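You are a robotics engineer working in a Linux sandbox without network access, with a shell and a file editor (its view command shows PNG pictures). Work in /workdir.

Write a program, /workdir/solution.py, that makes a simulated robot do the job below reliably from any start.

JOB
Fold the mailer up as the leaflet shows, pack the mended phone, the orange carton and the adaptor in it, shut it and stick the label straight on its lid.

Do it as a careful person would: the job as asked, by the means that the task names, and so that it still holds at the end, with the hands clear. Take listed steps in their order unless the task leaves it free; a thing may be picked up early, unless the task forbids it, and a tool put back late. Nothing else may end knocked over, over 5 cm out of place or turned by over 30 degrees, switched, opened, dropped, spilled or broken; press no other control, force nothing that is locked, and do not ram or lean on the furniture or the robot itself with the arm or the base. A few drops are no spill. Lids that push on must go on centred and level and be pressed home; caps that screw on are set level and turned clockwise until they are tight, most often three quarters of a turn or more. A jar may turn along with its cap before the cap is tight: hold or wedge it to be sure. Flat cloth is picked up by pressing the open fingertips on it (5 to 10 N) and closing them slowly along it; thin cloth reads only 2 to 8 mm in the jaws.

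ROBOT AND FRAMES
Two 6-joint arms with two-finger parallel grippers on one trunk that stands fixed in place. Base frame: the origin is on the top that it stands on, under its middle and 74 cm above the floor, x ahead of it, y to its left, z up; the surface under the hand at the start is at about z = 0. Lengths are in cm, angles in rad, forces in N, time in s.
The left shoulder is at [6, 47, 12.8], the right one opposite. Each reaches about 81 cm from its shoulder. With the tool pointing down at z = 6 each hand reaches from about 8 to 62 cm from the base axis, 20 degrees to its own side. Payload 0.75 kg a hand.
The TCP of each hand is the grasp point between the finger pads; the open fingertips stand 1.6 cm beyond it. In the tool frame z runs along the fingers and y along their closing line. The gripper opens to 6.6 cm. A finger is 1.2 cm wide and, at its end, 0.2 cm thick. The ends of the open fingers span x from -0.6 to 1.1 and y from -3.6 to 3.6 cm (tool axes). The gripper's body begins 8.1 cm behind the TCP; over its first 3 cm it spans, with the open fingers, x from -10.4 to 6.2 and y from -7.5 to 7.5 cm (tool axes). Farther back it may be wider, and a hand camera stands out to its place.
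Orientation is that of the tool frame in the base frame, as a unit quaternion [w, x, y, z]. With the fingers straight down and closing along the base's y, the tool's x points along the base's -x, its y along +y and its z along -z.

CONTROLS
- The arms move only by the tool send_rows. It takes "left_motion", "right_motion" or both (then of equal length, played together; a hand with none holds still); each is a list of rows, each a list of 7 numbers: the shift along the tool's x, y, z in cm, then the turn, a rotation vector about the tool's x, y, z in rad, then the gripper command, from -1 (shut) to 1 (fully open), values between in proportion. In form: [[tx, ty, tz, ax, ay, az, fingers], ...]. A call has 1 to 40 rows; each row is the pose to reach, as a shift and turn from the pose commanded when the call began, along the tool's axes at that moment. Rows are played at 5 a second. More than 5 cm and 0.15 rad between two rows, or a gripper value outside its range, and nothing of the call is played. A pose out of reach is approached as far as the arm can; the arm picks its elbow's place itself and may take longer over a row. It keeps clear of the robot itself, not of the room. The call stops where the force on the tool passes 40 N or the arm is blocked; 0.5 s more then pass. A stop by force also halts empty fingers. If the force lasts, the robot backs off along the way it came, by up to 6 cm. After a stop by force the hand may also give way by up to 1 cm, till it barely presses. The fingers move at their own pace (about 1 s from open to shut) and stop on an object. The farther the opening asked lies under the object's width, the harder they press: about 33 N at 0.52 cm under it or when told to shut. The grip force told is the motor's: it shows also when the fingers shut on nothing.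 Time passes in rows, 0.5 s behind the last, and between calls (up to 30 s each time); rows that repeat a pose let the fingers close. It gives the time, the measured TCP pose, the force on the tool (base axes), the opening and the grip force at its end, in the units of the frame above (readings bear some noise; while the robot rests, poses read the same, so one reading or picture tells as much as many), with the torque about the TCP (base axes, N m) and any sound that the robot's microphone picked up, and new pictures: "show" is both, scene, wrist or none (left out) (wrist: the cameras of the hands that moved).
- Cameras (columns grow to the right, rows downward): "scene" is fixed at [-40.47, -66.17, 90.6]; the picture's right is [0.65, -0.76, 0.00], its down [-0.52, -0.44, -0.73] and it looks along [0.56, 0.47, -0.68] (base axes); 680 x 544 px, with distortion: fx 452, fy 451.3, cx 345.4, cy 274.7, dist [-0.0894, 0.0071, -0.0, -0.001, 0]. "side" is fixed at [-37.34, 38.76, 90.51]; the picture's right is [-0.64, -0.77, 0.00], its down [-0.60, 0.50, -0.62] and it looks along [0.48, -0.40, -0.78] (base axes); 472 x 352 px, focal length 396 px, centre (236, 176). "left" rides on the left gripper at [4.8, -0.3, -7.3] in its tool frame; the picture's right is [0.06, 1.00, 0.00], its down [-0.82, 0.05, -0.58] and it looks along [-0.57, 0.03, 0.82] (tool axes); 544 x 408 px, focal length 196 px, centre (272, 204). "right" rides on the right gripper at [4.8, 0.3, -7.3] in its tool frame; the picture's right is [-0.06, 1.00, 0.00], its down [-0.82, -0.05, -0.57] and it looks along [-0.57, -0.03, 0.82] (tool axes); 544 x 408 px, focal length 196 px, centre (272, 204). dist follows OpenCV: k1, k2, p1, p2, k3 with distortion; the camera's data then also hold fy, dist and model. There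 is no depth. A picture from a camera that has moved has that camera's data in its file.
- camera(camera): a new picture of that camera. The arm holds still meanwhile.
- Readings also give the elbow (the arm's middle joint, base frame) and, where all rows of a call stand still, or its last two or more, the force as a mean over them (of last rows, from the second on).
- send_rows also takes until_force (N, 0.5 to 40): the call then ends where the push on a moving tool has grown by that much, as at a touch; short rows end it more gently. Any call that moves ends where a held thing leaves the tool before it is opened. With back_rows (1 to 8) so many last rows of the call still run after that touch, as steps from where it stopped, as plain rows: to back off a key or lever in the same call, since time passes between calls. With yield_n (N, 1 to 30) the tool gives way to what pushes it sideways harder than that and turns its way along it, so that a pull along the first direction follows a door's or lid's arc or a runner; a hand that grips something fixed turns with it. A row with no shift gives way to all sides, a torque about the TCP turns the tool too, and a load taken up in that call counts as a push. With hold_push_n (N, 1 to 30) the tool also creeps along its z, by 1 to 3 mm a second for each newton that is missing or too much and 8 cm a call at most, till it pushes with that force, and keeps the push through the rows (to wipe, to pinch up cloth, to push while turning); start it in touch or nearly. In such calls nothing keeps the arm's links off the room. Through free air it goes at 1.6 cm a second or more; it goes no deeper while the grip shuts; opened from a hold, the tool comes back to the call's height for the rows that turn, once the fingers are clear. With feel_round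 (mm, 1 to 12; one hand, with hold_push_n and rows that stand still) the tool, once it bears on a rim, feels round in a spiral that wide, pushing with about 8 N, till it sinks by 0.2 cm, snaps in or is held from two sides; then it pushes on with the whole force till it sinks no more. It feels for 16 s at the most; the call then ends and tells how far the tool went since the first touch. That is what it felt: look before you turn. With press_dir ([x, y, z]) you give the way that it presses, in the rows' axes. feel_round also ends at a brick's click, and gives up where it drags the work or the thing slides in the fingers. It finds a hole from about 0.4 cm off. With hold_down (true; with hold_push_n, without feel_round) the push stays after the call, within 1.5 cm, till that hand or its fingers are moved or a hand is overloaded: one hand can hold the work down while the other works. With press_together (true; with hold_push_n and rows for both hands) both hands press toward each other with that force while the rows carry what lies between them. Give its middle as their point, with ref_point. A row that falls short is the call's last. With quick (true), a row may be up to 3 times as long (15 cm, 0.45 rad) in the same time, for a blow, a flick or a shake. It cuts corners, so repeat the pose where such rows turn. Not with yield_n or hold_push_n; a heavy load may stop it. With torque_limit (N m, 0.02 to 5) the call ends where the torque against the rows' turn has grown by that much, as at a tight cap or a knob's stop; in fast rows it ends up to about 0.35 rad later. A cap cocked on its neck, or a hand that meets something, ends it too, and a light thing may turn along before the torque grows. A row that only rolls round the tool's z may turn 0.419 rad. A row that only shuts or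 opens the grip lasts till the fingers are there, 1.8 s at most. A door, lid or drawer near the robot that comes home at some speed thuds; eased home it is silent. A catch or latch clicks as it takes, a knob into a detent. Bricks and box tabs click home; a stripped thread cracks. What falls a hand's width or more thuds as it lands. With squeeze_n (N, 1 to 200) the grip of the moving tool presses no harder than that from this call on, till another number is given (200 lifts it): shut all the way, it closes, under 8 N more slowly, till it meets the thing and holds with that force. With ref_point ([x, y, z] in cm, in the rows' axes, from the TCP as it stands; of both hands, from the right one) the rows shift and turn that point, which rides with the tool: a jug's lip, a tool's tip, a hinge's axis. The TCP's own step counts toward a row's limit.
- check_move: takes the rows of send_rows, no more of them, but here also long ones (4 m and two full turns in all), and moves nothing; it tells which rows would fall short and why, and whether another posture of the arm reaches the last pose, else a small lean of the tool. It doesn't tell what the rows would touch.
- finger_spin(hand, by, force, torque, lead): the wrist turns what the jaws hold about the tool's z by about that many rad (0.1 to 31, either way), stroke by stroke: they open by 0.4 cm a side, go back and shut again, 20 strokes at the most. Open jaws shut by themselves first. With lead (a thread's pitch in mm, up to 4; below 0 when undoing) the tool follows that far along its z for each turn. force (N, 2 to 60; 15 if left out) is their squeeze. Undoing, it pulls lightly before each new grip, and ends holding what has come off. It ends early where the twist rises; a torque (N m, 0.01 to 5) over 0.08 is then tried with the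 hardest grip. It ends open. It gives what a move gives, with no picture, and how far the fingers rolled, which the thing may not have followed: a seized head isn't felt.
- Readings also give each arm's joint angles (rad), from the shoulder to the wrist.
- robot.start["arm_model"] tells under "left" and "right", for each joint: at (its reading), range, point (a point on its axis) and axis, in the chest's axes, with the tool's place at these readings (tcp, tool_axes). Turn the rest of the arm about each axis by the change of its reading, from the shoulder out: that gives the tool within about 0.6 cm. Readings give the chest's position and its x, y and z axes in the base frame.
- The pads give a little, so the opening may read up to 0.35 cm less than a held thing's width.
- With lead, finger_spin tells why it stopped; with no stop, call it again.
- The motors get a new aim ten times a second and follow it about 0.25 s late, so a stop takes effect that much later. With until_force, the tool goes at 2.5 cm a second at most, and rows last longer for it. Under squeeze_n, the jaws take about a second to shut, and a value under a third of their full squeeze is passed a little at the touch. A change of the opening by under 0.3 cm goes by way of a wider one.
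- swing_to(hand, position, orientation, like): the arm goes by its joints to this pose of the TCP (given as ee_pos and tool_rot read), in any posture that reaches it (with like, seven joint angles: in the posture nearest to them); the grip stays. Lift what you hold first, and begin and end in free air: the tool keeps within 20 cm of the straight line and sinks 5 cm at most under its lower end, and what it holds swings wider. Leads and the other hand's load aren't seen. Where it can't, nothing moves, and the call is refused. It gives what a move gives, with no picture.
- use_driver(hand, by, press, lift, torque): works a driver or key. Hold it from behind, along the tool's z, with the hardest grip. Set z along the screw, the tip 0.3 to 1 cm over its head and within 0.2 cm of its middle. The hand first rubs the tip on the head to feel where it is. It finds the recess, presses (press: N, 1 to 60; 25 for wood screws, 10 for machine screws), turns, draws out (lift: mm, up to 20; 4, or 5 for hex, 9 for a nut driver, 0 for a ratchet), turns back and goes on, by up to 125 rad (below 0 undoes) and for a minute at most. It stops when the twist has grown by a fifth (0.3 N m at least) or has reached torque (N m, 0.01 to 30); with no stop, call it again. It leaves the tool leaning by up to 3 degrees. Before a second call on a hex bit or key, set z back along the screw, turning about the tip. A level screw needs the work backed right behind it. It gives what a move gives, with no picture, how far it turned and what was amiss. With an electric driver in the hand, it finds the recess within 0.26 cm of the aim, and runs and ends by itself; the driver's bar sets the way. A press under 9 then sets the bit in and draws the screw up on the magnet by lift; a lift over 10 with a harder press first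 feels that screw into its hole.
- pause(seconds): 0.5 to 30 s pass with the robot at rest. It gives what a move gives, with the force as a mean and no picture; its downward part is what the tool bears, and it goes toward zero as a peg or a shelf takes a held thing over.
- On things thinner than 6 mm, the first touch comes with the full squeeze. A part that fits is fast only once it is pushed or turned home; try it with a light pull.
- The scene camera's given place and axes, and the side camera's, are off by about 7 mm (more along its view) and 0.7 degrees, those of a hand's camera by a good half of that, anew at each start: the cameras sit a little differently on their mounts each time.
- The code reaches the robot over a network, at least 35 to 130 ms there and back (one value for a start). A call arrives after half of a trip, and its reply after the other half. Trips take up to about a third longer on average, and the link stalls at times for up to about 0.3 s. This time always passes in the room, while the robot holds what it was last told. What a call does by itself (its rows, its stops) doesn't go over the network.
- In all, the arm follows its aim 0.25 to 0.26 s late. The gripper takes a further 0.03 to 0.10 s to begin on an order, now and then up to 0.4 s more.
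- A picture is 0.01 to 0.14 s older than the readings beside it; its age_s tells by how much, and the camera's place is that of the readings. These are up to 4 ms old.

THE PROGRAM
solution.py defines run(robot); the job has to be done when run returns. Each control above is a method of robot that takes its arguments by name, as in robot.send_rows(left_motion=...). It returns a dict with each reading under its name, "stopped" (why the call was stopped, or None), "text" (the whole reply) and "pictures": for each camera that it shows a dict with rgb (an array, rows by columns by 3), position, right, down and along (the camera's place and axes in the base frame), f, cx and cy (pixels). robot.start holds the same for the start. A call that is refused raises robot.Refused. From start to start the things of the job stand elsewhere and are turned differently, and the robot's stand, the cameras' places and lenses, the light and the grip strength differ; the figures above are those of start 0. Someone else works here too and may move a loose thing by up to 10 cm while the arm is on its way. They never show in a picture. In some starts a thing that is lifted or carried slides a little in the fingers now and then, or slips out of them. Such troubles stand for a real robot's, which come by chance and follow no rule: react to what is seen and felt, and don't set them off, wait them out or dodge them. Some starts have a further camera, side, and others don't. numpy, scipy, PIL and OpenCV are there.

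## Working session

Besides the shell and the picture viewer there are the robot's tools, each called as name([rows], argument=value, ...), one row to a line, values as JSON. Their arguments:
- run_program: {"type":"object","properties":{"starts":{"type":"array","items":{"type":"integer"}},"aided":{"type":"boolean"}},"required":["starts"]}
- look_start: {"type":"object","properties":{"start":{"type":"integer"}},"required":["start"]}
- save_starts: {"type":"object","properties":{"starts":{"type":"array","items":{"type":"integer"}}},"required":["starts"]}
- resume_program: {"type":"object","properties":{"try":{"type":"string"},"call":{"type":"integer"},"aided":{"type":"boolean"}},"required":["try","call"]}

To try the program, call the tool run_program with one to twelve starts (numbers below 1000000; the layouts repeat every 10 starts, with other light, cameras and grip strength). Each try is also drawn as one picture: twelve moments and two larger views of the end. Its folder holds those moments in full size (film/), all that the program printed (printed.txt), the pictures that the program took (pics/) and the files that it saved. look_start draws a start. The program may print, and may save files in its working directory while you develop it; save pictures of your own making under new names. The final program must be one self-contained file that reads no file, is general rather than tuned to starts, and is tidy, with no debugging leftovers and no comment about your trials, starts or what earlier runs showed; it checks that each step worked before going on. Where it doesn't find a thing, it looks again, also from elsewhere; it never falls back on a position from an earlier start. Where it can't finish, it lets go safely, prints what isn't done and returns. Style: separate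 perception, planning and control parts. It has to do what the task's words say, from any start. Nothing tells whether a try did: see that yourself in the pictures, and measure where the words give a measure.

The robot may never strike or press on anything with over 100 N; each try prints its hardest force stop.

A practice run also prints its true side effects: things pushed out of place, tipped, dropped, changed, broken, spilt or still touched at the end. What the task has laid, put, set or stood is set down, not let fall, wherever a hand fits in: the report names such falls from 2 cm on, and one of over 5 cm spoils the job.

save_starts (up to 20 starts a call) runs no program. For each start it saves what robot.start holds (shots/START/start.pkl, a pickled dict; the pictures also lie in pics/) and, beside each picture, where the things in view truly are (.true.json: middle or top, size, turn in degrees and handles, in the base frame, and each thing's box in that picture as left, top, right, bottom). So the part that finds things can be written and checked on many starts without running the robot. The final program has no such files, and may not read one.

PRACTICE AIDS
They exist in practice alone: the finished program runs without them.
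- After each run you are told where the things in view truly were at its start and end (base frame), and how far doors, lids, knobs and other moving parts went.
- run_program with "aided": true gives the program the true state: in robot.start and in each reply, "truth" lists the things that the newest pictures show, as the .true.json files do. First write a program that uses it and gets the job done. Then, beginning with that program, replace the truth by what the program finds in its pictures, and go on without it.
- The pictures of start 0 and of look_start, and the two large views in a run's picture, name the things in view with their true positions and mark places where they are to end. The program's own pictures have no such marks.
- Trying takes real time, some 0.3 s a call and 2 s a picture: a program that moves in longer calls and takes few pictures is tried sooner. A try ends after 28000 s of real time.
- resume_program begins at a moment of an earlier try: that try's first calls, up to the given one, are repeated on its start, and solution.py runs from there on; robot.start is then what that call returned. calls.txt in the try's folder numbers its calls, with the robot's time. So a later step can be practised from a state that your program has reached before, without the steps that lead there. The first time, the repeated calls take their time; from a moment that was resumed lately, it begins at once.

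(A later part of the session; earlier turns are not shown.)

View /workdir/pics/a.png

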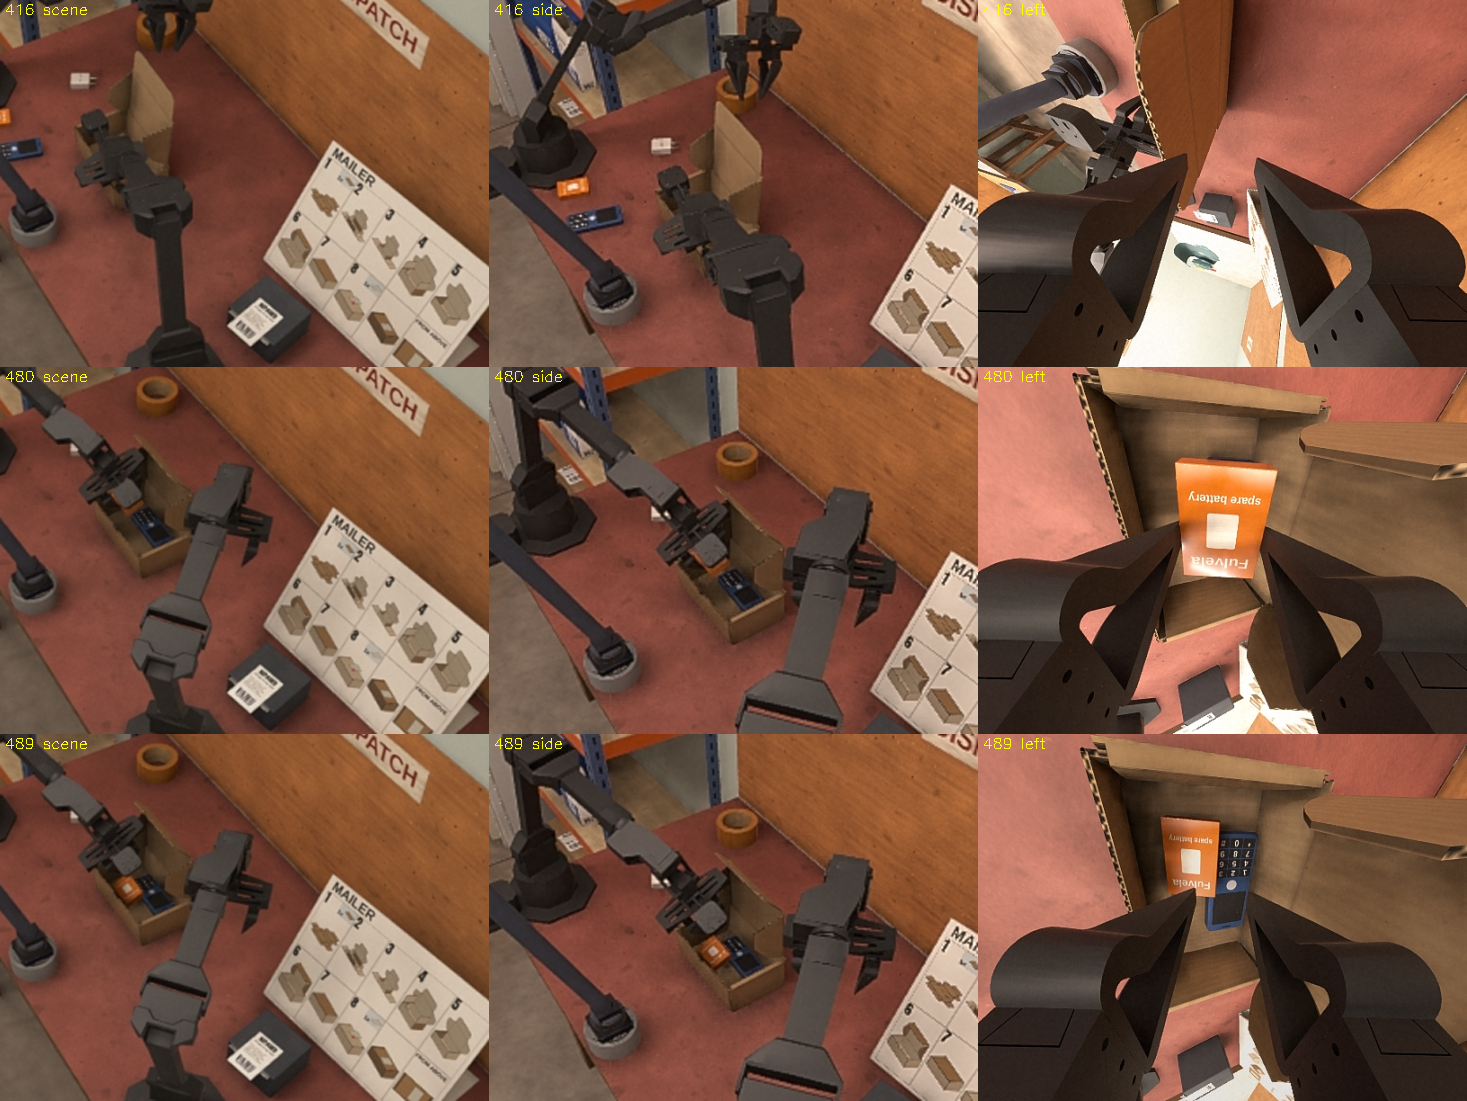

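```bash
cd /workdir; wc -l src/*.py dev/*.py; cat mkj.sh
```

```text
   115 src/00_head.py
   228 src/10_model.py
   241 src/20_vision.py
     5 src/25_track.py
   151 src/30_planning.py
   337 src/35_moves.py
   180 src/40_control.py
   624 src/50_job.py
    60 dev/base.py
    46 dev/col.py
   139 dev/dbg.py
    22 dev/e1.py
    14 dev/e10.py
    20 dev/e11.py
    16 dev/e12.py
     4 dev/e13.py
    19 dev/e14.py
    26 dev/e15.py
    27 dev/e16.py
    21 dev/e17.py
    24 dev/e18.py
    15 dev/e19.py
    19 dev/e2.py
    14 dev/e20.py
    15 dev/e21.py
    14 dev/e22.py
    22 dev/e23.py
    25 dev/e24.py
    17 dev/e25.py
     4 dev/e26.py
     6 dev/e27.py
     9 dev/e28.py
    12 dev/e29.py
    30 dev/e3.py
     9 dev/e30.py
     6 dev/e31.py
     4 dev/e32.py
     9 dev/e33.py
     3 dev/e34.py
     3 dev/e35.py
     3 dev/e36.py
     4 dev/e37.py
    18 dev/e38.py
     4 dev/e39.py
    12 dev/e4.py
     3 dev/e40.py
    14 dev/e41.py
    17 dev/e42.py
    14 dev/e5.py
    17 dev/e6.py
    24 dev/e7.py
    29 dev/e8.py
    14 dev/e9.py
    30 dev/kin.py
    56 dev/model.py
   295 dev/steps.py
   131 dev/stub.py
    14 dev/x1.py
    22 dev/x2.py
    15 dev/x3.py
  3291 total
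#!/bin/sh
# usage: ./mkj.sh 'python statements'   (development build)
cd /workdir; cat src/[0-5]*.py dev/stub.py > solution.py; printf '%s\n' "$1" >> solution.py; python3 -m pyflakes solution.py 2>/dev/null; python3 -c "exec(open('solution.py').read())"
```

```bash
cd /workdir; cat src/00_head.py src/10_model.py
```

```text
"""Fold a roll-end mailer, pack three things in it, shut it and label it.

The file has six parts: geometry, models, perception, planning, control and the job.
Lengths are in cm, forces in N, panel angles in degrees, joint angles in rad.
"""
import re
from functools import partial
from itertools import product

import cv2
import numpy as np
from scipy.ndimage import map_coordinates
from scipy.spatial.distance import cdist
from scipy.spatial.transform import Rotation


class Failed(Exception):
    """A step could not be done."""


# =============================================================================
# Geometry
# =============================================================================

EX, EY, EZ = np.eye(3)


def vec(*values):
    return np.array(values, float)


def unit(v):
    v = np.asarray(v, float)
    return v / np.linalg.norm(v)


def expm(rotvec):
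    """Rotation matrix of a rotation vector."""
    angle = np.sqrt(rotvec @ rotvec)
    if angle < 1e-12:
        return np.eye(3)
    x, y, z = rotvec / angle
    k = np.array([[0, -z, y], [z, 0, -x], [-y, x, 0]])
    return np.eye(3) + np.sin(angle) * k + (1 - np.cos(angle)) * k @ k


def logm(matrix):
    """Rotation vector of a rotation matrix."""
    return Rotation.from_matrix(matrix).as_rotvec()


def turn(axis, degrees):
    return expm(unit(axis) * np.radians(degrees))


def sind(degrees):
    return np.sin(np.radians(degrees))


def cosd(degrees):
    return np.cos(np.radians(degrees))


def heading(v):
    return np.degrees(np.arctan2(v[1], v[0]))


def wrap(degrees, period=360.0):
    return (degrees + period / 2) % period - period / 2


class Pose:
    """A rigid transform: rotation R, then shift p."""

    def __init__(self, p=(0, 0, 0), R=np.eye(3)):
        self.p, self.R = np.array(p, float), np.array(R, float)

    def __matmul__(self, other):
        if isinstance(other, Pose):
            return Pose(self.p + self.R @ other.p, self.R @ other.R)
        return np.asarray(other, float) @ self.R.T + self.p

    def inv(self):
        return Pose(-self.R.T @ self.p, self.R.T)

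    def shifted(self, shift):
        return Pose(self.p + shift, self.R)

    def nudged(self, delta):
        """Shifted by delta[:3] and turned about its own origin by delta[3:]."""
        return Pose(self.p + delta[:3], expm(delta[3:]) @ self.R)

    def minus(self, other):
        """The nudge that takes the other pose to this one."""
        return np.r_[self.p - other.p, logm(self.R @ other.R.T)]

    @property
    def yaw(self):
        return heading(self.R[:, 0])


def flat_pose(x, y, yaw, z=0.0):
    return Pose((x, y, z), turn(EZ, yaw))


def hinge(point, axis, degrees):
    """The transform that turns about a line."""
    rot = turn(axis, degrees)
    return Pose(point - rot @ np.asarray(point, float), rot)


def jacobian(function, x, step=1e-5):
    value = function(x)
    return value, np.array([(function(x + d) - value) / step for d in np.eye(len(x)) * step]).T


# =============================================================================
# Models: the mailer, the gripper and the arms
# =============================================================================

# The mailer's frame has its origin under the middle of the base, x (u) towards
# the lid, y (v) to the left and z up.
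CARD = 0.3
HALF_DEPTH, HALF_WIDTH, WALL = 6.15, 10.3, 7.1
LID_LENGTH, LID_HALF_WIDTH = 11.95, 9.2
SIDES = {"L": 1, "R": -1}


def _make_panels():
    """name: (parent, point on the crease, its axis, outline in the flat blank).

    The base's own angle tips the whole mailer up about the base's back edge.
    """
    panels = {
        "base": (None, (6.15, 0), (0, 1), [(-6.15, -10.3), (6.15, -10.3), (6.15, 10.3), (-6.15, 10.3)]),
        "front": ("base", (-6.15, 0), (0, 1),
                  [(-6.15, -10), (-6.15, 10), (-13.25, 10), (-13.25, 1.1), (-12.5, 0.8),
                   (-12.15, 0), (-12.5, -0.8), (-13.25, -1.1), (-13.25, -10)]),
        "back": ("base", (6.15, 0), (0, -1), [(6.15, -10), (13.25, -10), (13.25, 10), (6.15, 10)]),
        "lid": ("back", (13.25, 0), (0, -1), [(13.25, -9.2), (25.2, -9.2), (25.2, 9.2), (13.25, 9.2)]),
        "tuck": ("lid", (25.2, 0), (0, -1),
                 [(25.2, -8.8), (29.9, -8.8), (31.25, -8.2), (31.8, -6.8), (31.8, 6.8),
                  (31.25, 8.2), (29.9, 8.8), (25.2, 8.8)]),
    }
    ear = [(6.5, 10), (13.0, 10), (12.85, 13.2), (11.45, 15.7), (6.9, 15.7), (6.5, 15.2)]
    wing = [(13.6, 9.2), (24.5, 9.2), (22.4, 15.4), (18.6, 15.4), (16.6, 14.2), (15.1, 12.75), (14.1, 11.2)]
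    for side, s in SIDES.items():
        def add(name, parent, crease, outline, su=1):
            mirrored = [(su * u, s * v) for u, v in outline][::s * su]
            panels[name + side] = (parent, (0, s * crease), (s, 0), mirrored)
        add("outer", "base", 10.3, [(-6.27, 10.3), (6.27, 10.3), (6.27, 17.4), (-6.27, 17.4)])
        add("top", "outer" + side, 17.4, [(-5.85, 17.4), (5.85, 17.4), (5.85, 18.1), (-5.85, 18.1)])
        add("inner", "top" + side, 18.1, [(-5.85, 18.1), (5.85, 18.1), (5.55, 24.95), (-5.55, 24.95)])
        add("frontear", "front", 10.0, ear, -1)
        add("backear", "back", 10.0, ear)
        add("wing", "lid", 9.2, wing)
    return panels


PANELS = _make_panels()
OUTLINES = {name: np.array([(u, v, CARD / 2) for u, v in panel[3]]) for name, panel in PANELS.items()}


def panel_poses(angles):
    """For each panel the transform from the flat blank to its folded place."""
    poses = {}
    for name, (parent, point, axis, _) in PANELS.items():
        poses[name] = poses[parent] if parent else Pose()
        if angles.get(name):
            poses[name] = poses[name] @ hinge(vec(*point, CARD / 2), vec(*axis, 0), angles[name])
    return poses


def _edge_samples():
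    """Points along all panels' outlines, with the edge's direction, its outside and its panel's number."""
    rows = []
    for k, outline in enumerate(OUTLINES.values()):
        for a, b in zip(outline, np.roll(outline, -1, 0)):
            count = round(np.linalg.norm(b - a) / 0.6)
            rows += [(a + (b - a) * (i + 0.5) / count, unit(b - a), k) for i in range(count)]
    points, along, owner = (np.array(column) for column in zip(*rows))
    return points, along, np.cross(along, EZ), owner


EDGE_POINTS, EDGE_ALONG, EDGE_OUTWARD, EDGE_OWNER = _edge_samples()


def _distance_map(outline, cell=0.1, border=8):
    """The distance from a panel on a grid in its plane, the grid's first corner and its cell."""
    corner = outline[:, :2].min(0) - border
    outside = np.ones(((outline[:, :2].max(0) + border - corner) / cell).astype(int)[::-1], np.uint8)
    cv2.fillPoly(outside, [((outline[:, :2] - corner) / cell).round().astype(np.int32)], 0)
    return cv2.distanceTransform(outside, cv2.DIST_L2, 5) * cell, corner, cell


DISTANCE_MAPS = {name: _distance_map(outline) for name, outline in OUTLINES.items()}


def beside_panel(name, points):
    """How far points of the flat blank's frame lie beside a panel, seen from above."""
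    distances, corner, cell = DISTANCE_MAPS[name]
    index = np.clip((points[..., :2] - corner) / cell + 0.5, 0, vec(*distances.shape[::-1]) - 1).astype(int)
    return distances[index[..., 1], index[..., 0]]


def folded_edges(angles):
    """The panels' edge points in the mailer's frame."""
    poses = panel_poses(angles).values()
    return np.vstack([pose @ EDGE_POINTS[EDGE_OWNER == k] for k, pose in enumerate(poses)])


# Length, width and height of the things to pack, of the label and of its feeder.
ITEMS = {"phone": vec(11.4, 4.8, 1.6), "carton": vec(6.6, 4.6, 1.6), "adaptor": vec(6.4, 3.8, 2.1)}
LABEL = vec(9.0, 6.0, 0.0)
FEEDER = vec(12.0, 12.0, 7.5)
FEEDER_BEHIND_LABEL = 3.8


class Block:
    """A box, by the pose of its middle and its size."""

    def __init__(self, pose, size):
        self.pose, self.size = pose, vec(*size)

    @staticmethod
    def standing(x, y, yaw, size):
        return Block(flat_pose(x, y, yaw, size[2] / 2), size)

    def corners(self):
        return self.pose @ (np.array(list(product((-0.5, 0.5), repeat=3))) * self.size)

    def distances(self, points):
        beyond = np.abs(self.pose.inv() @ points) - self.size / 2
        return np.linalg.norm(np.maximum(beyond, 0), axis=-1) + np.minimum(beyond.max(-1), 0)

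    def balls(self):
        """Balls that fill a flat block."""
        radius = self.size[2] / 2 + 0.2
        x, y = (np.linspace(radius - 0.2 - side / 2, side / 2 - radius + 0.2, int(side / 2) + 1) for side in self.size[:2])
        centres = self.pose @ np.array([(a, b, 0) for a in x for b in y])
        return np.c_[centres, np.full(len(centres), radius)]


# Poses of a hand are those of its tip: the point between the fingers' ends.
TIP = Pose((0.23, 0, 1.65))
FULL_OPENING = 6.6
FINGER_HALF_WIDTH, FINGER_END = 0.5, 0.23


def tool_axes(along, camera_side):
    """Tool axes with the fingers along one direction and the camera towards another."""
    z = unit(along)
    x = unit(camera_side - z * (z @ camera_side))
    return np.column_stack([x, np.cross(z, x), z])


DOWN = tool_axes(-EZ, -EX)
JOINTS = [0, 1, 3, 4, 5, 6]
JOINT_STIFFNESS = vec(8000, 26500, 22700, 1000, 3700, 1040)  # N cm / rad


class Chain:
    """An arm's nominal kinematics, as its motors read it."""

    def __init__(self, start, hand):
        model, chest = start["arm_model"][hand], vec(*start["chest position"])
        self.home = np.array(model["at"])[JOINTS]
        self.limits = np.array(model["range"])[JOINTS]
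        self.points = np.array(model["point"])[JOINTS] + chest
        self.axes = np.array([unit(a) for a in np.array(model["axis"])[JOINTS]])
        self.tcp = Pose(chest + model["tcp"], Rotation.from_matrix(np.array(model["tool_axes"]).T).as_matrix())

    def links(self, q):
        """The TCP's pose, and a point and the axis of each joint."""
        rot, shift, points, axes = np.eye(3), np.zeros(3), [], []
        for point, axis, angle in zip(self.points, self.axes, q - self.home):
            points.append(rot @ point + shift)
            axes.append(rot @ axis)
            step = expm(axis * angle)
            shift = shift + rot @ (point - step @ point)
            rot = rot @ step
        return Pose(shift, rot) @ self.tcp, np.array(points), np.array(axes)

    def forward(self, q):
        return self.links(q)[0]

    def inverse(self, goal, seed):
        q = np.array(seed, float)
        for _ in range(80):
            pose, points, axes = self.links(q)
            error = goal.minus(pose) * [1, 1, 1, 20, 20, 20]
            if np.abs(error).max() < 1e-3:
                break
            jac = np.vstack([np.cross(axes, pose.p - points).T, 20 * axes.T])
            step = np.linalg.solve(jac.T @ jac + 0.01 * np.eye(6), jac.T @ error)
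            q += step * min(1.0, 0.3 / np.abs(step).max())
        return q

    def sag_and_play(self, q):
        """Per joint: how far it hangs from its aim, and half the width of its dead band."""
        pose, points, axes = self.links(q)
        lever = np.einsum("ij,ij->i", axes, np.cross(pose @ vec(-1, 0, -11) - points, -EZ))
        sag = vec(0, 0.38 * lever[1], 9.7, 1.1 * lever[3], 0.4 * lever[4], 0)
        play = vec(1.8, 0.29 * abs(lever[1]), 9.0, 3.6, 4.2, 4.5)
        return sag / 1000, play / 1000

    def deflection(self, q, force, depth):
        """How far each joint's aim has to lead it for the hand to push with this force, so far behind its tip."""
        pose, points, axes = self.links(q)
        return np.cross(axes, pose @ (TIP.p - depth * EZ) - points) @ force / JOINT_STIFFNESS


class ArmModel:
    """Where an arm's tip and camera truly are at given motor readings.

    The 17 calibration values are the joints' offsets, a shift and tilt of the
    arm's foot, and the error of the camera's mount.
    """

    SPREAD = np.r_[[0.015] * 3, [0.04] * 3, [0.25] * 3, [0.005] * 2, [0.6, 0.6, 1.0], [0.006] * 3]

    def __init__(self, chain, mount):
        self.chain, self.nominal_mount = chain, mount
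        self.values = np.zeros(17)

    def foot(self, values):
        rot, point = expm(np.r_[values[9:11], 0]), self.chain.points[0]
        return Pose(point - rot @ point + values[6:9], rot)

    def tcp(self, q, values):
        return self.foot(values) @ self.chain.forward(q + values[:6])

    def tip(self, q):
        return self.tcp(q, self.values) @ TIP

    def camera(self, q, values=None):
        values = self.values if values is None else values
        return self.tcp(q, values) @ self.nominal_mount.nudged(values[11:])

    def joints_for(self, tip, seed):
        offsets = self.values[:6]
        return self.chain.inverse(self.foot(self.values).inv() @ tip @ TIP.inv(), seed + offsets) - offsets
```

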